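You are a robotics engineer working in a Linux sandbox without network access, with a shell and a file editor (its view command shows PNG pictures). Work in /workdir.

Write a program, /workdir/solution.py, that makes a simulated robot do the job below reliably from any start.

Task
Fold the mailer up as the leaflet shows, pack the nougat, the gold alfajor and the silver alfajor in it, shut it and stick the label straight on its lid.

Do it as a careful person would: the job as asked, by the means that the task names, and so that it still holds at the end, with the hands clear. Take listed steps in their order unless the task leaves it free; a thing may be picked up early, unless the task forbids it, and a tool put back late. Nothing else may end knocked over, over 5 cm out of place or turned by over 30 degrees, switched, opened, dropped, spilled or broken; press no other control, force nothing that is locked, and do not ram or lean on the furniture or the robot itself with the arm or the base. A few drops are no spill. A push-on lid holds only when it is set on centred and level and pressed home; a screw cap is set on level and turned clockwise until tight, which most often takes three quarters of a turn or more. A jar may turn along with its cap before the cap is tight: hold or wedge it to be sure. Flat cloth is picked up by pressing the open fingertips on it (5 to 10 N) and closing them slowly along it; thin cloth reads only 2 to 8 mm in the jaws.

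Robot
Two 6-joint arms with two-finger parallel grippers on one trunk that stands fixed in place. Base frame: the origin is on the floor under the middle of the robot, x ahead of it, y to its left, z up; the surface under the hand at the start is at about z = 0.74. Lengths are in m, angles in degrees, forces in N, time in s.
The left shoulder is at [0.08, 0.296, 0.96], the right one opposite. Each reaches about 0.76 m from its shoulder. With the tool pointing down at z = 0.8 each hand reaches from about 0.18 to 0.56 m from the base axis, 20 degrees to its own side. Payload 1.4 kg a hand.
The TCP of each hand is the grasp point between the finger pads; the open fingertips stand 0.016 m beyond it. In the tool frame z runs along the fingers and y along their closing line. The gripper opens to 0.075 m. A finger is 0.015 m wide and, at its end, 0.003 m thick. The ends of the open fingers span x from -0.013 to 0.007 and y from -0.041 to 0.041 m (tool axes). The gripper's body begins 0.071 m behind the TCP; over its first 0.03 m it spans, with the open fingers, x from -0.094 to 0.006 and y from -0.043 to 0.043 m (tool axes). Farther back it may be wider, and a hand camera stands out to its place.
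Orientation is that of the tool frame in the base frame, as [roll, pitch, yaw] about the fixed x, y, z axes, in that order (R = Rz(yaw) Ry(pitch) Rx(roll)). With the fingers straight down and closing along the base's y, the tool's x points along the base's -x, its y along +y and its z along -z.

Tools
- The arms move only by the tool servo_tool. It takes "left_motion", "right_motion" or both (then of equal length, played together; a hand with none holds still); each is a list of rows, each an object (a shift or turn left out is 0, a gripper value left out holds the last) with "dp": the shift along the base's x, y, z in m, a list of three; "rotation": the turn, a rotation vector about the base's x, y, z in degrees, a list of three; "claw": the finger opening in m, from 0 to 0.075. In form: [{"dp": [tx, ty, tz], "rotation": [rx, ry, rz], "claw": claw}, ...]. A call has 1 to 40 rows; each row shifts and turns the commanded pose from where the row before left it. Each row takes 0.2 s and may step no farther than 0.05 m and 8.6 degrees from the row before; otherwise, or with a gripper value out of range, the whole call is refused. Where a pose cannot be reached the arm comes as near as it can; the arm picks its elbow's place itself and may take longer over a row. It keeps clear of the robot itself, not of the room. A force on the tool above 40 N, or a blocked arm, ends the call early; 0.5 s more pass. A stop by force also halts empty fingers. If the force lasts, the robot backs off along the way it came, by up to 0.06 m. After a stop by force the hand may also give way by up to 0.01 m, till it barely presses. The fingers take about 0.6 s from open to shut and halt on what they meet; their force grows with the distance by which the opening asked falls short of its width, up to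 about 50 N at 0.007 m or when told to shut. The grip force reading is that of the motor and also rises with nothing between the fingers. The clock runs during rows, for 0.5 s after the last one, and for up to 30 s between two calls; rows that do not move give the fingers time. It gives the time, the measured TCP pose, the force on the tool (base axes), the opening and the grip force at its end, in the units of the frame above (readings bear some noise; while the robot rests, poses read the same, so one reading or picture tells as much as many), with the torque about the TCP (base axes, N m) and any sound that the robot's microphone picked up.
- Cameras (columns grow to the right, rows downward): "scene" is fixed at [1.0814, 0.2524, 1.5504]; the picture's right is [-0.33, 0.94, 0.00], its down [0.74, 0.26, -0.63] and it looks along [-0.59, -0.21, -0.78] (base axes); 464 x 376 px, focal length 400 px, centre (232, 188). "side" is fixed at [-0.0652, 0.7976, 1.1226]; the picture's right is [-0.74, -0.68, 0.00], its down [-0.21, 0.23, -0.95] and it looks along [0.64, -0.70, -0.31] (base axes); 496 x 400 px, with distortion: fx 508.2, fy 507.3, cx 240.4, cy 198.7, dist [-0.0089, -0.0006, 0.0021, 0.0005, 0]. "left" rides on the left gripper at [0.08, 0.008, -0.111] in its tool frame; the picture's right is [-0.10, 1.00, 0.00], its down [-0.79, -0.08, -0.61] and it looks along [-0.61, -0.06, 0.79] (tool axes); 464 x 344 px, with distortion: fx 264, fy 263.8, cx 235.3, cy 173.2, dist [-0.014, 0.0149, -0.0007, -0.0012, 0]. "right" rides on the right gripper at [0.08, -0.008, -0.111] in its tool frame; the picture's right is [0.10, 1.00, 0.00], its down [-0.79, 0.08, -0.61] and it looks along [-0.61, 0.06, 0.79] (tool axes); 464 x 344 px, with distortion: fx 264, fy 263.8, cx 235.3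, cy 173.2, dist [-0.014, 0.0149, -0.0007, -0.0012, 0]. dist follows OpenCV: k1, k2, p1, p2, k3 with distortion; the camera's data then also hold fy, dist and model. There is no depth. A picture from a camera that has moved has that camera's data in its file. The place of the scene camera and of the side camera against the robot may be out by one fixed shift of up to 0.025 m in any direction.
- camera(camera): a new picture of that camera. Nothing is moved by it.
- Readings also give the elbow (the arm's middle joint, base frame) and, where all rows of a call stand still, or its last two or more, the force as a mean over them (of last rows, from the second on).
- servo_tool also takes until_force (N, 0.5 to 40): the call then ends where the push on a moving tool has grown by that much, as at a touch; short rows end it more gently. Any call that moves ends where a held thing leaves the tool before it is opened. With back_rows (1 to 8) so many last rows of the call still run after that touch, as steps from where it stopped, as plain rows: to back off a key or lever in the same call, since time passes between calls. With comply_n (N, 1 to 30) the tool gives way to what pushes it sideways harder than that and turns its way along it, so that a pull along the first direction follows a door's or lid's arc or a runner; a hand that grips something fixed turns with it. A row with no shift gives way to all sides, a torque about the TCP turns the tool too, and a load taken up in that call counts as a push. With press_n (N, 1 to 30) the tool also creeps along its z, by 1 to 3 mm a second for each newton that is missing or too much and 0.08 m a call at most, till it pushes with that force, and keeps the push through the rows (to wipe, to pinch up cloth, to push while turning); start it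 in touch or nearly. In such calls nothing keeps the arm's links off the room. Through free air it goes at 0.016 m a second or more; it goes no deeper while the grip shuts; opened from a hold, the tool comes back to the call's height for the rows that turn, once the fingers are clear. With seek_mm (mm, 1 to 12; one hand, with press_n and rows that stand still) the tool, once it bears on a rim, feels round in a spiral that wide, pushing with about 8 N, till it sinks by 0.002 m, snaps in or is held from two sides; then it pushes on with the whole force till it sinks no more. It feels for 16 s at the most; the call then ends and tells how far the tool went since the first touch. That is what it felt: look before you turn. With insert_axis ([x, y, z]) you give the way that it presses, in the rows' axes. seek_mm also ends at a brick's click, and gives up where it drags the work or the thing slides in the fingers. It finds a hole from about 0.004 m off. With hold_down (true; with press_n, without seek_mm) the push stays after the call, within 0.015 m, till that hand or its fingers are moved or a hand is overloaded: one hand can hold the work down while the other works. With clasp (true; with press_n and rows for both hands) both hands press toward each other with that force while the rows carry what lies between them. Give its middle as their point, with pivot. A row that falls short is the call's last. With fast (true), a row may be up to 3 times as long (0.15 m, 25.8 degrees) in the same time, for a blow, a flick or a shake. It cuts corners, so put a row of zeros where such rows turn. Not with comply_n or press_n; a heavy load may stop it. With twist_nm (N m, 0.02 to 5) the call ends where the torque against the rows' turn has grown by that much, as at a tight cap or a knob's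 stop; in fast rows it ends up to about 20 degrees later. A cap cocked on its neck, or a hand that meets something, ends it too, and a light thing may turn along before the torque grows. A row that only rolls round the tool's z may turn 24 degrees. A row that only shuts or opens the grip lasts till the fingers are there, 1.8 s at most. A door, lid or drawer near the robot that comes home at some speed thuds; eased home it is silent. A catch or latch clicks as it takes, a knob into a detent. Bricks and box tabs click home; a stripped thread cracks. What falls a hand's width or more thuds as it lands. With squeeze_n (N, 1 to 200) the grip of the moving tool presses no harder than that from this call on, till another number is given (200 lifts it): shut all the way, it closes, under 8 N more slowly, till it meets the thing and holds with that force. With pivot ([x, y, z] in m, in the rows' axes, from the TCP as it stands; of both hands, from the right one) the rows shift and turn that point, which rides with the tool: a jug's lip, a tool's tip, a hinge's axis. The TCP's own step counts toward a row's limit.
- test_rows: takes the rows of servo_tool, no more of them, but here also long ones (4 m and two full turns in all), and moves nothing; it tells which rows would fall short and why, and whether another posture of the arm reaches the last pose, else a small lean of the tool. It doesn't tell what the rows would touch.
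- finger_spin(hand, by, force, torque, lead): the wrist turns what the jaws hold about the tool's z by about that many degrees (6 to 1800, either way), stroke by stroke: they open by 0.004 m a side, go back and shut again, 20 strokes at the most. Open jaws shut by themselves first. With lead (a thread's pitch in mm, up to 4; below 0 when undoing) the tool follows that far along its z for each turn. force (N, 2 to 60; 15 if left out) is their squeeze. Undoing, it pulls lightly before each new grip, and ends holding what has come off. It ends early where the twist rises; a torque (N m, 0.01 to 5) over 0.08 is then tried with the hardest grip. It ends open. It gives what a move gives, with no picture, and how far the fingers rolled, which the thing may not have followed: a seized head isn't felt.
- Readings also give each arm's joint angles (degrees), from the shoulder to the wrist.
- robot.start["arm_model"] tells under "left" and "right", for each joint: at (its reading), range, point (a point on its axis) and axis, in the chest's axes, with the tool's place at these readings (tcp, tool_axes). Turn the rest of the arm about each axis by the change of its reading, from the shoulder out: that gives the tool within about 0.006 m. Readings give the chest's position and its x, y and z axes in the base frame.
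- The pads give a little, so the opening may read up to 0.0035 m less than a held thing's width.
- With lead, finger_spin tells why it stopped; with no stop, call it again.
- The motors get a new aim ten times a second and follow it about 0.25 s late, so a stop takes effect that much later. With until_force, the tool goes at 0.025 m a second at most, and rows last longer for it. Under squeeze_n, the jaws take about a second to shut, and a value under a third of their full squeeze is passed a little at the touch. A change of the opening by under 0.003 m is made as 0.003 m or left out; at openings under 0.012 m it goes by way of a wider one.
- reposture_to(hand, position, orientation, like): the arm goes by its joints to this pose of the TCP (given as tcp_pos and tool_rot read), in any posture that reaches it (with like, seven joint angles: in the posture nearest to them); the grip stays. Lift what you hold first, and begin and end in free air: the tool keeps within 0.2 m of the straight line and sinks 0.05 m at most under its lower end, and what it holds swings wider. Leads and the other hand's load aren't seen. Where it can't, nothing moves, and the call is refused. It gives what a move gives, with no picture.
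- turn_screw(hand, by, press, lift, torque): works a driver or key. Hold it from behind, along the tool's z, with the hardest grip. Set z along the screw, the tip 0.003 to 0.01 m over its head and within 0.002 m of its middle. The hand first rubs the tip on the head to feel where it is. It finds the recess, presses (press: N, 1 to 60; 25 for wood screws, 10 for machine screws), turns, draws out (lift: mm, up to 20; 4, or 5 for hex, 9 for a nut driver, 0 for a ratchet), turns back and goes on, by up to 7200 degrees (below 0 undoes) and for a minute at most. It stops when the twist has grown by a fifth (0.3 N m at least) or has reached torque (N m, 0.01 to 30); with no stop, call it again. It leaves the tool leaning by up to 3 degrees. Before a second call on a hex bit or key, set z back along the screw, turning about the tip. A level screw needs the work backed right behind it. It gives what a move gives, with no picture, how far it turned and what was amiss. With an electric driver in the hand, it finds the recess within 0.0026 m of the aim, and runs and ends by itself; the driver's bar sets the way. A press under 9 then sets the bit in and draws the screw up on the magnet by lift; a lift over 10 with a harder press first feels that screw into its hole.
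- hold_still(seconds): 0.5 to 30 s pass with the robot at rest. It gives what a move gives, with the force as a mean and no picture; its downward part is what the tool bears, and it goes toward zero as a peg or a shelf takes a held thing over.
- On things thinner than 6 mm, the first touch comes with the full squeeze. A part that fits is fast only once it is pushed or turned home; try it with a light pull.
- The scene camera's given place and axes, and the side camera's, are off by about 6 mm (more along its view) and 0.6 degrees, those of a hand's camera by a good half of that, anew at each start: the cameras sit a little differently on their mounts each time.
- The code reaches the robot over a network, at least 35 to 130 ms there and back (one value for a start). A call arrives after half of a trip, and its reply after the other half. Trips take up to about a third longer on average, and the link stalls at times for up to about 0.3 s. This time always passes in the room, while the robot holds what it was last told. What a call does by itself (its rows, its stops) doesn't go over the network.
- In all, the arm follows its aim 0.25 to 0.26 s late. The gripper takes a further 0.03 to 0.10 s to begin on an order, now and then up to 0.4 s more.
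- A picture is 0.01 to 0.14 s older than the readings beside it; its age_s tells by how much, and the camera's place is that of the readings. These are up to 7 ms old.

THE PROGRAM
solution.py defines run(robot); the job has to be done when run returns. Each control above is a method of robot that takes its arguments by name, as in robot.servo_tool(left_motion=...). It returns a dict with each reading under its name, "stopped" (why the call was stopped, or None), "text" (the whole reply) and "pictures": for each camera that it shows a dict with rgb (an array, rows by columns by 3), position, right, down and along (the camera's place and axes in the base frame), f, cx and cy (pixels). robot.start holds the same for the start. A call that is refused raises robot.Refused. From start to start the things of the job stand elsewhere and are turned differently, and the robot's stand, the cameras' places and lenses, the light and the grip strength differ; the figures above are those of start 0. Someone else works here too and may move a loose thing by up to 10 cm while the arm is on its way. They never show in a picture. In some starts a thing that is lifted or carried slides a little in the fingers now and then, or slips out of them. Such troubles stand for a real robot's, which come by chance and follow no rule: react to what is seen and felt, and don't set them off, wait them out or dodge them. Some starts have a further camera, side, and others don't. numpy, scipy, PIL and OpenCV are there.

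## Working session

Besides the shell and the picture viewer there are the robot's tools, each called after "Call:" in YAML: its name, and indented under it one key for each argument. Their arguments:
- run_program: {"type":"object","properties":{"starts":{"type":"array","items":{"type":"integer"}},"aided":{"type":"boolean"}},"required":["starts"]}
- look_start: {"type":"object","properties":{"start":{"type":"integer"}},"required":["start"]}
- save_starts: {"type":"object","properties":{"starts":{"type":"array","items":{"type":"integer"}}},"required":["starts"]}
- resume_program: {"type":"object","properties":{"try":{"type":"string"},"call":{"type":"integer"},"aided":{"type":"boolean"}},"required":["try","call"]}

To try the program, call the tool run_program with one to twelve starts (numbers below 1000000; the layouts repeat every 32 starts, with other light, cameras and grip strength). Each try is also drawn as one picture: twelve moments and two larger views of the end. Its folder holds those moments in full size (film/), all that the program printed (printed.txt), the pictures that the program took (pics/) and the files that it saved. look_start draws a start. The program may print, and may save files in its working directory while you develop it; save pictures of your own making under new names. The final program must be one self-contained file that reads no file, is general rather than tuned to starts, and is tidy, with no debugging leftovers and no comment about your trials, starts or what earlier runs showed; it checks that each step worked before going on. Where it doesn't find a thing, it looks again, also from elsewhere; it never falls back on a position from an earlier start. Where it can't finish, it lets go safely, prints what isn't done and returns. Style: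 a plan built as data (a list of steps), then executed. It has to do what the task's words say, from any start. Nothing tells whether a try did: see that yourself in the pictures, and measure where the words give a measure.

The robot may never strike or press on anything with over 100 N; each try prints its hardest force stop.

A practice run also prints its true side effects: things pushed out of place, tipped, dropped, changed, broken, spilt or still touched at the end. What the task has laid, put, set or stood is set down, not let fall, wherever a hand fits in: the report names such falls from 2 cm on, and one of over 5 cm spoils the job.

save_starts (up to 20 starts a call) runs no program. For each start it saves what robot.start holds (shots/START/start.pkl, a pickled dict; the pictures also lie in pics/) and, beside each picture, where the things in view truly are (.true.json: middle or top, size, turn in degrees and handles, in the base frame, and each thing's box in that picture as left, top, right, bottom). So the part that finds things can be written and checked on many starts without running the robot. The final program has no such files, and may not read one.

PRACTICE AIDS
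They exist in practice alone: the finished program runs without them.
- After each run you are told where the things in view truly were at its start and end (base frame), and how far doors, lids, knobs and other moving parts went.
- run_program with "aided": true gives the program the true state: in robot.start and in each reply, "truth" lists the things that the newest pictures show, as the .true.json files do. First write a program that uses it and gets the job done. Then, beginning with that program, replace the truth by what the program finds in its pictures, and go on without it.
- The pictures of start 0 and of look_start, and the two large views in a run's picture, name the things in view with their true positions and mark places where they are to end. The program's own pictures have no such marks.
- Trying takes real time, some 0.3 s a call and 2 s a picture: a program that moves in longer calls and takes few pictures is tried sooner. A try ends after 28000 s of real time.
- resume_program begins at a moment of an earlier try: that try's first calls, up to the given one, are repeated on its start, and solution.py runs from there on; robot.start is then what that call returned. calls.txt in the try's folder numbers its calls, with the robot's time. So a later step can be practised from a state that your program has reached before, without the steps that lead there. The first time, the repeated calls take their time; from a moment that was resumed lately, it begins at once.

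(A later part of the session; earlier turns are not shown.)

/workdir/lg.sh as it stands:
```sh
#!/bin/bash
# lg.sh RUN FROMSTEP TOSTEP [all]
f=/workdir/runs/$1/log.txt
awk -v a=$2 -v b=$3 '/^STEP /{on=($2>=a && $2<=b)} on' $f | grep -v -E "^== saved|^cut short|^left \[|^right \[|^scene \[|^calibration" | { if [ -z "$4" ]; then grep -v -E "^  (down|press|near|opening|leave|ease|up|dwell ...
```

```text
truly, at the start (base frame, m): mailer middle [0.444, 0.123, 0.741], turned -97.0 degrees; nougat middle [0.713, 0.381, 0.748], turned 111.0 degrees; mailer inside top [0.448, 0.123, 0.743], turned -97.0 degrees; gold alfajor middle [0.454, -0.314, 0.749], turned -180.0 degrees; silver alfajor middle [0.643, -0.093, 0.749], turned -123.0 degrees; label middle [0.478, -0.16, 0.815], turned -104.0 degrees; mailer front wall middle [0.355, 0.134, 0.741], turned to -0.0 degrees (shut 90.0, open 0.0); mailer left front ear middle [0.368, 0.237, 0.741], turned to -0.0 degrees (shut 90.0, open 0.0); steel spout middle [0.391, -0.625, 0.764], turned -90.0 degrees; mailer right front ear middle [0.343, 0.031, 0.741], turned to -0.0 degrees (shut 90.0, open 0.0); mailer left outer wall middle [0.459, 0.242, 0.741], turned to -0.0 degrees (shut 90.0, open 0.0); soda charger middle [0.5, -0.605, 0.78], turned -90.0 degrees; mailer left wall top middle [0.464, 0.282, 0.741], turned to 0.0 degrees (shut 90.0, open 0.0); mailer right outer wall middle [0.429, 0.004, 0.741], turned to -0.0 degrees (shut 90.0, open 0.0); red trigger middle [0.425, -0.695, 0.769], turned -90.0 degrees; mailer left inner wall middle [0.469, 0.321, 0.741], turned to 0.0 degrees (shut 90.0, open 0.0)
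truly, at the end (base frame, m): mailer middle [0.416, 0.023, 0.741], turned -96.0 degrees; nougat middle [0.417, -0.018, 0.751], turned 170.0 degrees; mailer inside top [0.42, 0.023, 0.743], turned -96.0 degrees; gold alfajor middle [0.419, 0.043, 0.752], turned 109.0 degrees; silver alfajor middle [0.416, 0.042, 0.77], turned -136.0 degrees; label middle [0.425, 0.003, 0.814], turned -97.0 degrees; mailer left wall top middle [0.424, 0.103, 0.815], turned to 84.8 degrees (shut 90.0, open 0.0); mailer left front ear middle [0.394, 0.106, 0.777], turned to 89.5 degrees (shut 90.0, open 0.0); steel spout middle [0.391, -0.625, 0.764], turned -90.0 degrees; mailer left outer wall middle [0.425, 0.106, 0.778], turned to 89.6 degrees (shut 90.0, open 0.0); mailer right wall top middle [0.407, -0.057, 0.815], turned to 88.3 degrees (shut 90.0, open 0.0); label feeder middle [0.517, -0.17, 0.777], turned -104.0 degrees; mailer left inner wall middle [0.424, 0.099, 0.779], turned to 94.6 degrees (shut 90.0, open 0.0); mailer left lid wing middle [0.426, 0.095, 0.785], turned to 89.2 degrees (shut 90.0, open 0.0); mailer right front ear middle [0.377, -0.053, 0.777], turned to 89.5 degrees (shut 90.0, open 0.0); mailer right outer wall middle [0.406, -0.06, 0.778], turned to 89.6 degrees (shut 90.0, open 0.0)
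truly, parts that move: mailer front wall turns from 90 (shut) to 0 (open) degrees: -0 at the start, -0 to 137.4 on the way, 89.3 at the end; mailer left front ear turns from 90 (shut) to 0 (open) degrees: -0 at the start, -3.5 to 140.4 on the way, 89.5 at the end; mailer right front ear turns from 90 (shut) to 0 (open) degrees: -0 at the start, -3.5 to 141.1 on the way, 89.5 at the end; mailer left outer wall turns from 90 (shut) to 0 (open) degrees: -0 at the start, -0 to 90.3 on the way, 89.6 at the end; mailer left wall top turns from 90 (shut) to 0 (open) degrees: 0 at the start, 0 to 98.3 on the way, 84.8 at the end; mailer right outer wall turns from 90 (shut) to 0 (open) degrees: -0 at the start, -0.7 to 90.4 on the way, 89.6 at the end; mailer left inner wall turns from 90 (shut) to 0 (open) degrees: 0 at the start, 0 to 107.8 on the way, 94.6 at the end; mailer right wall top turns from 90 (shut) to 0 (open) degrees: 0 at the start, -0.7 to 92.1 on the way, 88.3 at the end
reached 54 sim 1320 real 2158 cpu 99

start 1027: the program ran to its end; ended at 471 s after 328 calls; force stops 0; side effects: none; picture: runs/083_start1027/film.png
truly, at the start (base frame, m): mailer middle [0.443, 0.083, 0.741], turned -103.0 degrees; nougat middle [0.612, 0.225, 0.748], turned 1.0 degrees; mailer inside top [0.447, 0.083, 0.743], turned -103.0 degrees; gold alfajor middle [0.45, -0.239, 0.749], turned -171.0 degrees; silver alfajor middle [0.558, -0.463, 0.749], turned 23.0 degrees; label middle [0.574, -0.336, 0.815], turned -83.0 degrees; mailer left front ear middle [0.38, 0.205, 0.741], turned to -0.0 degrees (shut 90.0, open 0.0); mailer left inner wall middle [0.489, 0.277, 0.741], turned to 0.0 degrees (shut 90.0, open 0.0); steel spout middle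 [0.391, -0.725, 0.764], turned -90.0 degrees; mailer left wall top middle [0.48, 0.239, 0.741], turned to 0.0 degrees (shut 90.0, open 0.0); mailer left outer wall middle [0.471, 0.2, 0.741], turned to -0.0 degrees (shut 90.0, open 0.0); soda charger middle [0.5, -0.705, 0.78], turned -90.0 degrees; mailer front wall middle [0.355, 0.104, 0.741], turned to -0.0 degrees (shut 90.0, open 0.0); red trigger middle [0.425, -0.795, 0.769], turned -90.0 degrees; white filler sleeve middle [0.5, -0.76, 0.779], turned -90.0 degrees; drying block middle [0.455, -0.76, 0.76], turned -90.0 degrees
truly, at the end (base frame, m): mailer middle [0.435, 0.081, 0.742], turned -98.0 degrees; nougat middle [0.612, 0.225, 0.748], turned 1.0 degrees; mailer inside top [0.439, 0.081, 0.743], turned -98.0 degrees; gold alfajor middle [0.45, -0.239, 0.749], turned -171.0 degrees; silver alfajor middle [0.558, -0.463, 0.749], turned 23.0 degrees; label middle [0.574, -0.336, 0.815], turned -83.0 degrees; mailer left front ear middle [0.363, 0.197, 0.742], turned to 0.0 degrees (shut 90.0, open 0.0); mailer left inner wall middle [0.465, 0.278, 0.742], turned to 0.0 degrees (shut 90.0, open 0.0); mailer left wall top middle [0.459, 0.239, 0.742], turned to 0.0 degrees (shut 90.0, open 0.0); mailer left outer wall middle [0.453, 0.2, 0.742], turned to -0.0 degrees (shut 90.0, open 0.0); mailer front wall middle [0.346, 0.095, 0.742], turned to 0.0 degrees (shut 90.0, open 0.0); mailer right inner wall middle [0.406, -0.116, 0.742], turned to -0.0 degrees (shut 90.0, open 0.0); label feeder middle [0.614, -0.331, 0.777], turned -83.0 degrees; mailer right wall top middle [0.412, -0.077, 0.742], turned to 0.0 degrees (shut 90.0, open 0.0); mailer left back ear middle [0.539, 0.171, 0.742], turned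 to 0.0 degrees (shut 90.0, open 0.0); mailer right outer wall middle [0.418, -0.037, 0.742], turned to 0.0 degrees (shut 90.0, open 0.0)
truly, parts that move: mailer left front ear turns from 90 (shut) to 0 (open) degrees: -0 at the start, -0 to -0 on the way, 0 at the end; mailer left inner wall turns from 90 (shut) to 0 (open) degrees: 0 at the start, 0 to 0 on the way, 0 at the end; mailer left wall top turns from 90 (shut) to 0 (open) degrees: 0 at the start, 0 to 0 on the way, 0 at the end; mailer left outer wall turns from 90 (shut) to 0 (open) degrees: -0 at the start, -0 to -0 on the way, -0 at the end; mailer front wall turns from 90 (shut) to 0 (open) degrees: -0 at the start, -0 to -0 on the way, 0 at the end; mailer right inner wall turns from 90 (shut) to 0 (open) degrees: 0 at the start, 0 to 0 on the way, -0 at the end; mailer right wall top turns from 90 (shut) to 0 (open) degrees: 0 at the start, 0 to 0 on the way, 0 at the end; mailer right outer wall turns from 90 (shut) to 0 (open) degrees: -0 at the start, -0 to 0.2 on the way, 0 at the end
UNFINISHED 5 Pry the step Pry did not work
UNFINISHED 5 Pry the step Pry did not work
UNFINISHED 5 Pry the hands cannot get at it
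UNFINISHED 5 Pry the hands cannot get at it
reached 5 sim 462 real 700 cpu 101

start 1028: the program ran to its end; ended at 1270 s after 697 calls; force stops 0; side effects: none; picture: runs/083_start1028/film.png
truly, at the start (base frame, m): mailer middle [0.343, 0.185, 0.741], turned -92.0 degrees; nougat middle [0.531, 0.364, 0.748], turned -24.0 degrees; mailer inside top [0.347, 0.184, 0.743], turned -92.0 degrees; gold alfajor middle [0.436, -0.367, 0.749], turned -85.0 degrees; silver alfajor middle [0.393, -0.259, 0.749], turned -39.0 degrees; label middle [0.492, -0.224, 0.815], turned -79.0 degrees; mailer right inner wall middle [0.335, -0.014, 0.741], turned to 0.0 degrees (shut 90.0, open 0.0); mailer right wall top middle [0.337, 0.025, 0.741], turned to 0.0 degrees (shut 90.0, open 0.0); mailer right front ear middle [0.25, 0.084, 0.741], turned to -0.0 degrees (shut 90.0, open 0.0); mailer right outer wall middle [0.338, 0.065, 0.741], turned to -0.0 degrees (shut 90.0, open 0.0); mailer front wall middle [0.253, 0.188, 0.741], turned to -0.0 degrees (shut 90.0, open 0.0); label feeder middle [0.532, -0.216, 0.777], turned -79.0 degrees; mailer right back ear middle [0.428, 0.077, 0.741], turned to 0.0 degrees (shut 90.0, open 0.0); mailer left front ear middle [0.259, 0.292, 0.741], turned to -0.0 degrees (shut 90.0, open 0.0); mailer back wall middle [0.434, 0.181, 0.741], turned to -0.0 degrees (shut 90.0, open 0.0); mailer left outer wall middle [0.348, 0.304, 0.741], turned to -0.0 degrees (shut 90.0, open 0.0)
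truly, at the end (base frame, m): mailer middle [0.422, -0.004, 0.741], turned -93.0 degrees; nougat middle [0.422, -0.045, 0.751], turned -11.0 degrees; mailer inside top [0.426, -0.005, 0.743], turned -93.0 degrees; gold alfajor middle [0.425, 0.017, 0.752], turned -82.0 degrees; silver alfajor middle [0.427, 0.016, 0.77], turned -46.0 degrees; label middle [0.417, -0.022, 0.814], turned -94.0 degrees; steel spout middle [0.291, -0.625, 0.764], turned -90.0 degrees; soda charger middle [0.4, -0.605, 0.78], turned -90.0 degrees; mailer left wall top middle [0.427, 0.076, 0.814], turned to 90.4 degrees (shut 90.0, open 0.0); mailer left front ear middle [0.397, 0.077, 0.777], turned to 89.5 degrees (shut 90.0, open 0.0); mailer right wall top middle [0.418, -0.084, 0.815], turned to 87.1 degrees (shut 90.0, open 0.0); mailer left outer wall middle [0.427, 0.079, 0.778], turned to 89.6 degrees (shut 90.0, open 0.0); mailer right front ear middle [0.388, -0.083, 0.777], turned to 89.5 degrees (shut 90.0, open 0.0); label feeder middle [0.532, -0.216, 0.777], turned -79.0 degrees; mailer left inner wall middle [0.427, 0.072, 0.779], turned to 89.0 degrees (shut 90.0, open 0.0); mailer left lid wing middle [0.429, 0.068, 0.785], turned to 89.2 degrees (shut 90.0, open 0.0)
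truly, parts that move: mailer right inner wall turns from 90 (shut) to 0 (open) degrees: 0 at the start, -0.1 to 120.6 on the way, 92.3 at the end; mailer right wall top turns from 90 (shut) to 0 (open) degrees: 0 at the start, -0.5 to 90.7 on the way, 87.1 at the end; mailer right front ear turns from 90 (shut) to 0 (open) degrees: -0 at the start, -4.7 to 141.3 on the way, 89.5 at the end; mailer right outer wall turns from 90 (shut) to 0 (open) degrees: -0 at the start, -0.9 to 90.4 on the way, 89.6 at the end; mailer front wall turns from 90 (shut) to 0 (open) degrees: -0 at the start, -0 to 138.3 on the way, 89.3 at the end; mailer right back ear turns from 90 (shut) to 0 (open) degrees: 0 at the start, 0 to 141.7 on the way, 89.5 at the end; mailer left front ear turns from 90 (shut) to 0 (open) degrees: -0 at the start, -4.7 to 140.5 on the way, 89.5 at the end; mailer back wall turns from 90 (shut) to 0 (open) degrees: -0 at the start, -0.6 to 91 on the way, 91 at the end
reached 54 sim 1270 real 2092 cpu 93

start 1029: the program ran to its end; ended at 1447 s after 770 calls; force stops 0; side effects: none; picture: runs/083_start1029/film.png
truly, at the start (base frame, m): mailer middle [0.375, 0.137, 0.741], turned -84.0 degrees; nougat middle [0.694, 0.323, 0.748], turned 86.0 degrees; mailer inside top [0.379, 0.137, 0.743], turned -84.0 degrees; gold alfajor middle [0.313, -0.131, 0.749], turned 95.0 degrees; silver alfajor middle [0.425, -0.28, 0.749], turned -57.0 degrees; label middle [0.455, -0.136, 0.815], turned -109.0 degrees; mailer left outer wall middle [0.364, 0.256, 0.741], turned to -0.0 degrees (shut 90.0, open 0.0); mailer front wall middle [0.285, 0.128, 0.741], turned to -0.0 degrees (shut 90.0, open 0.0); mailer left front ear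 middle [0.276, 0.232, 0.741], turned to -0.0 degrees (shut 90.0, open 0.0); mailer left wall top middle [0.36, 0.296, 0.741], turned to 0.0 degrees (shut 90.0, open 0.0); mailer back wall middle [0.465, 0.146, 0.741], turned to -0.0 degrees (shut 90.0, open 0.0); mailer left back ear middle [0.454, 0.249, 0.741], turned to 0.0 degrees (shut 90.0, open 0.0); mailer right front ear middle [0.297, 0.025, 0.741], turned to -0.0 degrees (shut 90.0, open 0.0); mailer left inner wall middle [0.356, 0.335, 0.741], turned to 0.0 degrees (shut 90.0, open 0.0); mailer right outer wall middle [0.387, 0.017, 0.741], turned to -0.0 degrees (shut 90.0, open 0.0); mailer right inner wall middle [0.394, -0.061, 0.741], turned to 0.0 degrees (shut 90.0, open 0.0)
truly, at the end (base frame, m): mailer middle [0.419, 0.046, 0.741], turned -110.0 degrees; nougat middle [0.407, 0.007, 0.751], turned -26.0 degrees; gold alfajor middle [0.433, 0.06, 0.752], turned -25.0 degrees; silver alfajor middle [0.439, 0.058, 0.77], turned -100.0 degrees; label middle [0.407, 0.03, 0.814], turned -109.0 degrees; mailer left wall top middle [0.446, 0.121, 0.815], turned to 88.7 degrees (shut 90.0, open 0.0); mailer left front ear middle [0.418, 0.131, 0.777], turned to 89.5 degrees (shut 90.0, open 0.0); soda charger middle [0.4, -0.605, 0.78], turned -90.0 degrees; mailer left outer wall middle [0.448, 0.124, 0.778], turned to 89.6 degrees (shut 90.0, open 0.0); mailer left lid wing middle [0.446, 0.113, 0.785], turned to 89.2 degrees (shut 90.0, open 0.0); mailer left inner wall middle [0.445, 0.117, 0.779], turned to 90.8 degrees (shut 90.0, open 0.0); mailer front wall middle [0.368, 0.064, 0.778], turned to 89.3 degrees (shut 90.0, open 0.0); mailer tuck flap middle [0.371, 0.063, 0.777], turned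 to 88.1 degrees (shut 90.0, open 0.0); mailer left back ear middle [0.474, 0.111, 0.776], turned to 89.5 degrees (shut 90.0, open 0.0); label feeder middle [0.493, -0.149, 0.777], turned -109.0 degrees; mailer lid middle [0.42, 0.046, 0.812], turned to 91.5 degrees (shut 90.0, open 0.0)
truly, parts that move: mailer left outer wall turns from 90 (shut) to 0 (open) degrees: -0 at the start, -1.3 to 90.3 on the way, 89.6 at the end; mailer front wall turns from 90 (shut) to 0 (open) degrees: -0 at the start, -0 to 138.1 on the way, 89.3 at the end; mailer left front ear turns from 90 (shut) to 0 (open) degrees: -0 at the start, -4.4 to 140.4 on the way, 89.5 at the end; mailer left wall top turns from 90 (shut) to 0 (open) degrees: 0 at the start, 0 to 98.8 on the way, 88.7 at the end; mailer back wall turns from 90 (shut) to 0 (open) degrees: -0 at the start, -1.2 to 91.1 on the way, 91 at the end; mailer left back ear turns from 90 (shut) to 0 (open) degrees: 0 at the start, 0 to 141.8 on the way, 89.5 at the end; mailer right front ear turns from 90 (shut) to 0 (open) degrees: -0 at the start, -4.7 to 141 on the way, 89.5 at the end; mailer left inner wall turns from 90 (shut) to 0 (open) degrees: 0 at the start, 0 to 109.7 on the way, 90.8 at the end
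reached 55 sim 1446 real 2243 cpu 111

start 1030: the program ran to its end; ended at 1366 s after 745 calls; force stops 0; side effects: none; picture: runs/083_start1030/film.png
truly, at the start (base frame, m): mailer middle [0.369, 0.189, 0.741], turned -77.0 degrees; nougat middle [0.741, 0.278, 0.748], turned 73.0 degrees; mailer inside top [0.373, 0.19, 0.743], turned -77.0 degrees; gold alfajor middle [0.33, -0.078, 0.749], turned 54.0 degrees; silver alfajor middle [0.432, -0.351, 0.749], turned -15.0 degrees; label middle [0.428, -0.19, 0.815], turned -73.0 degrees; label feeder middle [0.467, -0.178, 0.777], turned -73.0 degrees; mailer right inner wall middle [0.414, -0.005, 0.741], turned to 0.0 degrees (shut 90.0, open 0.0); mailer front wall middle [0.281, 0.169, 0.741], turned to -0.0 degrees (shut 90.0, open 0.0); mailer left outer wall middle [0.342, 0.306, 0.741], turned to -0.0 degrees (shut 90.0, open 0.0); mailer right wall top middle [0.405, 0.034, 0.741], turned to 0.0 degrees (shut 90.0, open 0.0); mailer left front ear middle [0.259, 0.271, 0.741], turned to -0.0 degrees (shut 90.0, open 0.0); mailer right front ear middle [0.306, 0.068, 0.741], turned to -0.0 degrees (shut 90.0, open 0.0); mailer back wall middle [0.457, 0.21, 0.741], turned to -0.0 degrees (shut 90.0, open 0.0); mailer left wall top middle [0.333, 0.345, 0.741], turned to 0.0 degrees (shut 90.0, open 0.0); mailer right outer wall middle [0.396, 0.072, 0.741], turned to -0.0 degrees (shut 90.0, open 0.0)
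truly, at the end (base frame, m): mailer middle [0.434, 0.024, 0.741], turned -94.0 degrees; nougat middle [0.434, -0.011, 0.751], turned 170.0 degrees; mailer inside top [0.438, 0.024, 0.743], turned -94.0 degrees; gold alfajor middle [0.442, 0.046, 0.752], turned -5.0 degrees; silver alfajor middle [0.439, 0.044, 0.77], turned -5.0 degrees; label middle [0.434, 0.008, 0.814], turned -93.0 degrees; label feeder middle [0.467, -0.178, 0.777], turned -73.0 degrees; soda charger middle [0.4, -0.605, 0.78], turned -90.0 degrees; steel spout middle [0.291, -0.625, 0.764], turned -90.0 degrees; mailer left wall top middle [0.439, 0.104, 0.815], turned to 90.2 degrees (shut 90.0, open 0.0); mailer left front ear middle [0.409, 0.106, 0.777], turned to 89.5 degrees (shut 90.0, open 0.0); mailer right wall top middle [0.428, -0.056, 0.815], turned to 89.2 degrees (shut 90.0, open 0.0); mailer left outer wall middle [0.44, 0.107, 0.778], turned to 89.6 degrees (shut 90.0, open 0.0); mailer left inner wall middle [0.439, 0.1, 0.779], turned to 89.3 degrees (shut 90.0, open 0.0); mailer left lid wing middle [0.441, 0.096, 0.785], turned to 89.2 degrees (shut 90.0, open 0.0); mailer right front ear middle [0.398, -0.054, 0.777], turned to 89.5 degrees (shut 90.0, open 0.0)
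truly, parts that move: mailer right inner wall turns from 90 (shut) to 0 (open) degrees: 0 at the start, 0 to 123.3 on the way, 90.2 at the end; mailer front wall turns from 90 (shut) to 0 (open) degrees: -0 at the start, -0 to 136.9 on the way, 89.3 at the end; mailer left outer wall turns from 90 (shut) to 0 (open) degrees: -0 at the start, -0.3 to 90 on the way, 89.6 at the end; mailer right wall top turns from 90 (shut) to 0 (open) degrees: 0 at the start, -0.3 to 91.8 on the way, 89.2 at the end; mailer left front ear turns from 90 (shut) to 0 (open) degrees: -0 at the start, -2.8 to 140.3 on the way, 89.5 at the end; mailer right front ear turns from 90 (shut) to 0 (open) degrees: -0 at the start, -2.9 to 141.1 on the way, 89.5 at the end; mailer back wall turns from 90 (shut) to 0 (open) degrees: -0 at the start, -0.7 to 91 on the way, 91 at the end; mailer left wall top turns from 90 (shut) to 0 (open) degrees: 0 at the start, 0 to 98.3 on the way, 90.2 at the end
reached 54 sim 1366 real 2224 cpu 104

start 1031: the program ran to its end; ended at 1357 s after 757 calls; force stops 0; side effects: none; picture: runs/083_start1031/film.png
truly, at the start (base frame, m): mailer middle [0.474, 0.124, 0.741], turned -84.0 degrees; nougat middle [0.685, 0.362, 0.748], turned 165.0 degrees; mailer inside top [0.478, 0.124, 0.743], turned -84.0 degrees; gold alfajor middle [0.366, -0.169, 0.749], turned -73.0 degrees; silver alfajor middle [0.363, -0.276, 0.749], turned 40.0 degrees; label middle [0.508, -0.239, 0.815], turned -76.0 degrees; mailer left front ear middle [0.374, 0.218, 0.741], turned to 0.0 degrees (shut 90.0, open 0.0); mailer front wall middle [0.384, 0.115, 0.741], turned to 0.0 degrees (shut 90.0, open 0.0); mailer left outer wall middle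 [0.461, 0.243, 0.742], turned to 0.0 degrees (shut 90.0, open 0.0); mailer left wall top middle [0.457, 0.283, 0.742], turned to 0.0 degrees (shut 90.0, open 0.0); mailer right front ear middle [0.396, 0.011, 0.741], turned to -0.0 degrees (shut 90.0, open 0.0); mailer left inner wall middle [0.453, 0.322, 0.742], turned to 0.0 degrees (shut 90.0, open 0.0); mailer right inner wall middle [0.494, -0.074, 0.742], turned to 0.0 degrees (shut 90.0, open 0.0); mailer right wall top middle [0.49, -0.035, 0.742], turned to 0.0 degrees (shut 90.0, open 0.0); mailer right outer wall middle [0.486, 0.005, 0.742], turned to 0.0 degrees (shut 90.0, open 0.0); mailer left back ear middle [0.551, 0.237, 0.742], turned to 0.0 degrees (shut 90.0, open 0.0)
truly, at the end (base frame, m): mailer middle [0.428, -0.001, 0.741], turned -95.0 degrees; nougat middle [0.426, -0.039, 0.751], turned 169.0 degrees; mailer inside top [0.432, -0.002, 0.743], turned -95.0 degrees; gold alfajor middle [0.433, 0.02, 0.752], turned -107.0 degrees; silver alfajor middle [0.434, 0.019, 0.77], turned 8.0 degrees; label middle [0.43, -0.019, 0.814], turned -97.0 degrees; steel spout middle [0.341, -0.625, 0.764], turned -90.0 degrees; mailer left wall top middle [0.435, 0.079, 0.815], turned to 88.6 degrees (shut 90.0, open 0.0); mailer right wall top middle [0.421, -0.081, 0.815], turned to 87.4 degrees (shut 90.0, open 0.0); soda charger middle [0.45, -0.605, 0.78], turned -90.0 degrees; mailer left front ear middle [0.405, 0.081, 0.777], turned to 89.5 degrees (shut 90.0, open 0.0); mailer left outer wall middle [0.435, 0.082, 0.778], turned to 89.6 degrees (shut 90.0, open 0.0); label feeder middle [0.547, -0.229, 0.777], turned -76.0 degrees; mailer right front ear middle [0.391, -0.079, 0.777],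 turned to 89.5 degrees (shut 90.0, open 0.0); mailer left inner wall middle [0.435, 0.075, 0.779], turned to 90.8 degrees (shut 90.0, open 0.0); mailer left lid wing middle [0.436, 0.071, 0.785], turned to 89.2 degrees (shut 90.0, open 0.0)
truly, parts that move: mailer left front ear turns from 90 (shut) to 0 (open) degrees: 0 at the start, -3 to 140.4 on the way, 89.5 at the end; mailer front wall turns from 90 (shut) to 0 (open) degrees: 0 at the start, -0.1 to 137.1 on the way, 89.3 at the end; mailer left outer wall turns from 90 (shut) to 0 (open) degrees: 0 at the start, -0.1 to 90.3 on the way, 89.6 at the end; mailer left wall top turns from 90 (shut) to 0 (open) degrees: 0 at the start, -0.1 to 98 on the way, 88.6 at the end; mailer right front ear turns from 90 (shut) to 0 (open) degrees: -0 at the start, -3.1 to 141.6 on the way, 89.5 at the end; mailer left inner wall turns from 90 (shut) to 0 (open) degrees: 0 at the start, 0 to 111.1 on the way, 90.8 at the end; mailer right inner wall turns from 90 (shut) to 0 (open) degrees: 0 at the start, -0.1 to 122.3 on the way, 92 at the end; mailer right wall top turns from 90 (shut) to 0 (open) degrees: 0 at the start, -0.3 to 91.4 on the way, 87.4 at the end
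reached 55 sim 1357 real 2212 cpu 101

start 1032: the program ran to its end; ended at 1325 s after 739 calls; force stops 0; side effects: none; picture: runs/083_start1032/film.png
truly, at the start (base frame, m): mailer middle [0.458, 0.077, 0.741], turned -70.0 degrees; nougat middle [0.787, 0.314, 0.748], turned -1.0 degrees; mailer inside top [0.462, 0.079, 0.743], turned -70.0 degrees; gold alfajor middle [0.354, -0.145, 0.749], turned -60.0 degrees; silver alfajor middle [0.351, -0.232, 0.749], turned 104.0 degrees; label middle [0.519, -0.279, 0.815], turned -121.0 degrees; mailer left front ear middle [0.338, 0.144, 0.741], turned to -0.0 degrees (shut 90.0, open 0.0); mailer front wall middle [0.373, 0.046, 0.741], turned to -0.0 degrees (shut 90.0, open 0.0); mailer right front ear middle [0.41, -0.051, 0.741], turned to -0.0 degrees (shut 90.0, open 0.0); mailer left outer wall middle [0.417, 0.19, 0.741], turned to -0.0 degrees (shut 90.0, open 0.0); mailer left wall top middle [0.403, 0.227, 0.741], turned to 0.0 degrees (shut 90.0, open 0.0); mailer left inner wall middle [0.389, 0.264, 0.741], turned to 0.0 degrees (shut 90.0, open 0.0); mailer right wall top middle [0.513, -0.073, 0.741], turned to 0.0 degrees (shut 90.0, open 0.0); mailer right inner wall middle [0.527, -0.109, 0.741], turned to 0.0 degrees (shut 90.0, open 0.0); mailer right outer wall middle [0.499, -0.035, 0.741], turned to -0.0 degrees (shut 90.0, open 0.0); mailer left back ear middle [0.506, 0.206, 0.741], turned to 0.0 degrees (shut 90.0, open 0.0)
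truly, at the end (base frame, m): mailer middle [0.424, 0.0, 0.741], turned -88.0 degrees; nougat middle [0.424, -0.039, 0.751], turned -2.0 degrees; mailer inside top [0.428, 0.0, 0.743], turned -88.0 degrees; gold alfajor middle [0.426, 0.02, 0.752], turned -151.0 degrees; silver alfajor middle [0.425, 0.019, 0.77], turned 156.0 degrees; label middle [0.426, -0.019, 0.814], turned -88.0 degrees; label feeder middle [0.554, -0.3, 0.777], turned -121.0 degrees; mailer right wall top middle [0.428, -0.08, 0.814], turned to 92.1 degrees (shut 90.0, open 0.0); mailer left wall top middle [0.421, 0.08, 0.815], turned to 90.1 degrees (shut 90.0, open 0.0); mailer right front ear middle [0.397, -0.082, 0.777], turned to 89.5 degrees (shut 90.0, open 0.0); mailer left front ear middle [0.391, 0.078, 0.777], turned to 89.5 degrees (shut 90.0, open 0.0); mailer right outer wall middle [0.428, -0.084, 0.778], turned to 89.6 degrees (shut 90.0, open 0.0); mailer left outer wall middle [0.421, 0.083, 0.778], turned to 89.6 degrees (shut 90.0, open 0.0); mailer right lid wing middle [0.429, -0.073, 0.785], turned to 89.1 degrees (shut 90.0, open 0.0); mailer right inner wall middle [0.427, -0.077, 0.778], turned to 87.4 degrees (shut 90.0, open 0.0); mailer left inner wall middle [0.421, 0.076, 0.779], turned to 89.3 degrees (shut 90.0, open 0.0)
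truly, parts that move: mailer left front ear turns from 90 (shut) to 0 (open) degrees: -0 at the start, -2.2 to 139.9 on the way, 89.5 at the end; mailer front wall turns from 90 (shut) to 0 (open) degrees: -0 at the start, -3.9 to 136.3 on the way, 89.3 at the end; mailer right front ear turns from 90 (shut) to 0 (open) degrees: -0 at the start, -2.2 to 140.6 on the way, 89.5 at the end; mailer left outer wall turns from 90 (shut) to 0 (open) degrees: -0 at the start, -0.1 to 90.3 on the way, 89.6 at the end; mailer left wall top turns from 90 (shut) to 0 (open) degrees: 0 at the start, -0.1 to 98.8 on the way, 90.1 at the end; mailer left inner wall turns from 90 (shut) to 0 (open) degrees: 0 at the start, -0.1 to 104 on the way, 89.3 at the end; mailer right wall top turns from 90 (shut) to 0 (open) degrees: 0 at the start, -0.3 to 94.1 on the way, 92.1 at the end; mailer right inner wall turns from 90 (shut) to 0 (open) degrees: 0 at the start, 0 to 115.4 on the way, 87.4 at the end
reached 54 sim 1325 real 2105 cpu 101

start 1033: the program ran to its end; ended at 1315 s after 745 calls; force stops 0; side effects: none; picture: runs/083_start1033/film.png
truly, at the start (base frame, m): mailer middle [0.46, 0.159, 0.741], turned -82.0 degrees; nougat middle [0.718, 0.327, 0.748], turned -154.0 degrees; mailer inside top [0.464, 0.16, 0.743], turned -82.0 degrees; gold alfajor middle [0.607, -0.04, 0.749], turned -53.0 degrees; silver alfajor middle [0.385, -0.311, 0.749], turned 65.0 degrees; label middle [0.545, -0.209, 0.815], turned -80.0 degrees; mailer left inner wall middle [0.432, 0.356, 0.741], turned to 0.0 degrees (shut 90.0, open 0.0); mailer right front ear middle [0.387, 0.044, 0.741], turned to -0.0 degrees (shut 90.0, open 0.0); mailer left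 wall top middle [0.437, 0.318, 0.741], turned to 0.0 degrees (shut 90.0, open 0.0); mailer right inner wall middle [0.489, -0.038, 0.741], turned to 0.0 degrees (shut 90.0, open 0.0); mailer right wall top middle [0.483, 0.001, 0.741], turned to 0.0 degrees (shut 90.0, open 0.0); mailer left outer wall middle [0.443, 0.278, 0.741], turned to -0.0 degrees (shut 90.0, open 0.0); mailer left front ear middle [0.357, 0.25, 0.741], turned to -0.0 degrees (shut 90.0, open 0.0); mailer right outer wall middle [0.477, 0.041, 0.741], turned to -0.0 degrees (shut 90.0, open 0.0); mailer front wall middle [0.371, 0.147, 0.741], turned to -0.0 degrees (shut 90.0, open 0.0); mailer left back ear middle [0.534, 0.275, 0.741], turned to 0.0 degrees (shut 90.0, open 0.0)
truly, at the end (base frame, m): mailer middle [0.417, 0.005, 0.741], turned -93.0 degrees; nougat middle [0.414, -0.036, 0.751], turned 171.0 degrees; mailer inside top [0.421, 0.005, 0.743], turned -93.0 degrees; gold alfajor middle [0.421, 0.024, 0.752], turned -83.0 degrees; silver alfajor middle [0.423, 0.024, 0.77], turned 113.0 degrees; label middle [0.411, -0.011, 0.814], turned -94.0 degrees; mailer left wall top middle [0.422, 0.085, 0.815], turned to 88.9 degrees (shut 90.0, open 0.0); steel spout middle [0.341, -0.625, 0.764], turned -90.0 degrees; mailer left front ear middle [0.392, 0.087, 0.777], turned to 89.5 degrees (shut 90.0, open 0.0); mailer left outer wall middle [0.423, 0.089, 0.778], turned to 89.6 degrees (shut 90.0, open 0.0); soda charger middle [0.45, -0.605, 0.78], turned -90.0 degrees; mailer right wall top middle [0.413, -0.075, 0.815], turned to 85.5 degrees (shut 90.0, open 0.0); mailer left inner wall middle [0.422, 0.081, 0.779], turned to 90.5 degrees (shut 90.0, open 0.0); mailer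 left lid wing middle [0.424, 0.077, 0.785], turned to 89.2 degrees (shut 90.0, open 0.0); mailer right front ear middle [0.382, -0.073, 0.777], turned to 89.5 degrees (shut 90.0, open 0.0); mailer left back ear middle [0.452, 0.083, 0.776], turned to 89.5 degrees (shut 90.0, open 0.0)
truly, parts that move: mailer left inner wall turns from 90 (shut) to 0 (open) degrees: 0 at the start, -0.1 to 106.7 on the way, 90.5 at the end; mailer right front ear turns from 90 (shut) to 0 (open) degrees: -0 at the start, -6.2 to 141.8 on the way, 89.5 at the end; mailer left wall top turns from 90 (shut) to 0 (open) degrees: 0 at the start, -0.1 to 98.1 on the way, 88.9 at the end; mailer right inner wall turns from 90 (shut) to 0 (open) degrees: 0 at the start, 0 to 117.5 on the way, 94 at the end; mailer right wall top turns from 90 (shut) to 0 (open) degrees: 0 at the start, -0.3 to 90.5 on the way, 85.5 at the end; mailer left outer wall turns from 90 (shut) to 0 (open) degrees: -0 at the start, -0.1 to 90.3 on the way, 89.6 at the end; mailer left front ear turns from 90 (shut) to 0 (open) degrees: -0 at the start, -6.2 to 140.7 on the way, 89.5 at the end; mailer right outer wall turns from 90 (shut) to 0 (open) degrees: -0 at the start, -1.4 to 90.3 on the way, 89.6 at the end
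reached 55 sim 1315 real 2118 cpu 104

start 1034: the program ran to its end; ended at 1390 s after 731 calls; force stops 1, the hardest at 42 N; side effects: none; picture: runs/083_start1034/film.png
truly, at the start (base frame, m): mailer middle [0.446, 0.039, 0.741], turned -108.0 degrees; nougat middle [0.683, 0.224, 0.748], turned 120.0 degrees; mailer inside top [0.45, 0.038, 0.743], turned -108.0 degrees; gold alfajor middle [0.524, -0.237, 0.749], turned -158.0 degrees; silver alfajor middle [0.323, -0.429, 0.749], turned -131.0 degrees; label middle [0.415, -0.386, 0.815], turned -76.0 degrees; mailer right inner wall middle [0.384, -0.15, 0.741], turned to 0.0 degrees (shut 90.0, open 0.0); mailer right wall top middle [0.396, -0.113, 0.741], turned to 0.0 degrees (shut 90.0, open 0.0); mailer right front ear middle [0.329, -0.032, 0.741], turned to -0.0 degrees (shut 90.0, open 0.0); mailer right outer wall middle [0.409, -0.075, 0.741], turned to -0.0 degrees (shut 90.0, open 0.0); mailer left front ear middle [0.394, 0.166, 0.741], turned to -0.0 degrees (shut 90.0, open 0.0); label feeder middle [0.454, -0.377, 0.777], turned -76.0 degrees; mailer right back ear middle [0.498, -0.087, 0.741], turned to 0.0 degrees (shut 90.0, open 0.0); mailer left inner wall middle [0.508, 0.228, 0.741], turned to 0.0 degrees (shut 90.0, open 0.0); mailer front wall middle [0.361, 0.067, 0.741], turned to -0.0 degrees (shut 90.0, open 0.0); mailer left wall top middle [0.496, 0.191, 0.741], turned to 0.0 degrees (shut 90.0, open 0.0)
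truly, at the end (base frame, m): mailer middle [0.414, 0.017, 0.741], turned -90.0 degrees; nougat middle [0.418, -0.02, 0.751], turned 174.0 degrees; mailer inside top [0.418, 0.017, 0.743], turned -90.0 degrees; gold alfajor middle [0.418, 0.038, 0.752], turned -119.0 degrees; label middle [0.422, -0.001, 0.814], turned -92.0 degrees; label feeder middle [0.454, -0.377, 0.777], turned -76.0 degrees; mailer left wall top middle [0.414, 0.097, 0.814], turned to 90.5 degrees (shut 90.0, open 0.0); mailer left front ear middle [0.383, 0.097, 0.777], turned to 89.5 degrees (shut 90.0, open 0.0); mailer left outer wall middle [0.414, 0.1, 0.778], turned to 89.6 degrees (shut 90.0, open 0.0); mailer right wall top middle [0.414, -0.063, 0.815], turned to 89.1 degrees (shut 90.0, open 0.0); mailer left inner wall middle [0.414, 0.093, 0.779], turned to 89.0 degrees (shut 90.0, open 0.0); mailer left lid wing middle [0.416, 0.089, 0.785], turned to 89.2 degrees (shut 90.0, open 0.0); mailer right front ear middle [0.384, -0.063, 0.777], turned to 89.5 degrees (shut 90.0, open 0.0); mailer left back ear middle [0.443, 0.097, 0.776], turned to 89.5 degrees (shut 90.0, open 0.0); mailer right outer wall middle [0.414, -0.067, 0.778], turned to 89.6 degrees (shut 90.0, open 0.0); mailer right inner wall middle [0.414, -0.06, 0.779], turned to 90.4 degrees (shut 90.0, open 0.0)
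truly, parts that move: mailer right inner wall turns from 90 (shut) to 0 (open) degrees: 0 at the start, 0 to 115.7 on the way, 90.4 at the end; mailer right wall top turns from 90 (shut) to 0 (open) degrees: 0 at the start, -0.5 to 92.2 on the way, 89.1 at the end; mailer right front ear turns from 90 (shut) to 0 (open) degrees: -0 at the start, -7.3 to 141.2 on the way, 89.5 at the end; mailer right outer wall turns from 90 (shut) to 0 (open) degrees: -0 at the start, -1.7 to 90.3 on the way, 89.6 at the end; mailer left front ear turns from 90 (shut) to 0 (open) degrees: -0 at the start, -7.3 to 140.2 on the way, 89.5 at the end; mailer right back ear turns from 90 (shut) to 0 (open) degrees: 0 at the start, 0 to 141.3 on the way, 89.5 at the end; mailer left inner wall turns from 90 (shut) to 0 (open) degrees: 0 at the start, -0.1 to 104.1 on the way, 89 at the end; mailer front wall turns from 90 (shut) to 0 (open) degrees: -0 at the start, -0 to 140.1 on the way, 89.3 at the end
reached 54 sim 1390 real 2214 cpu 108
```

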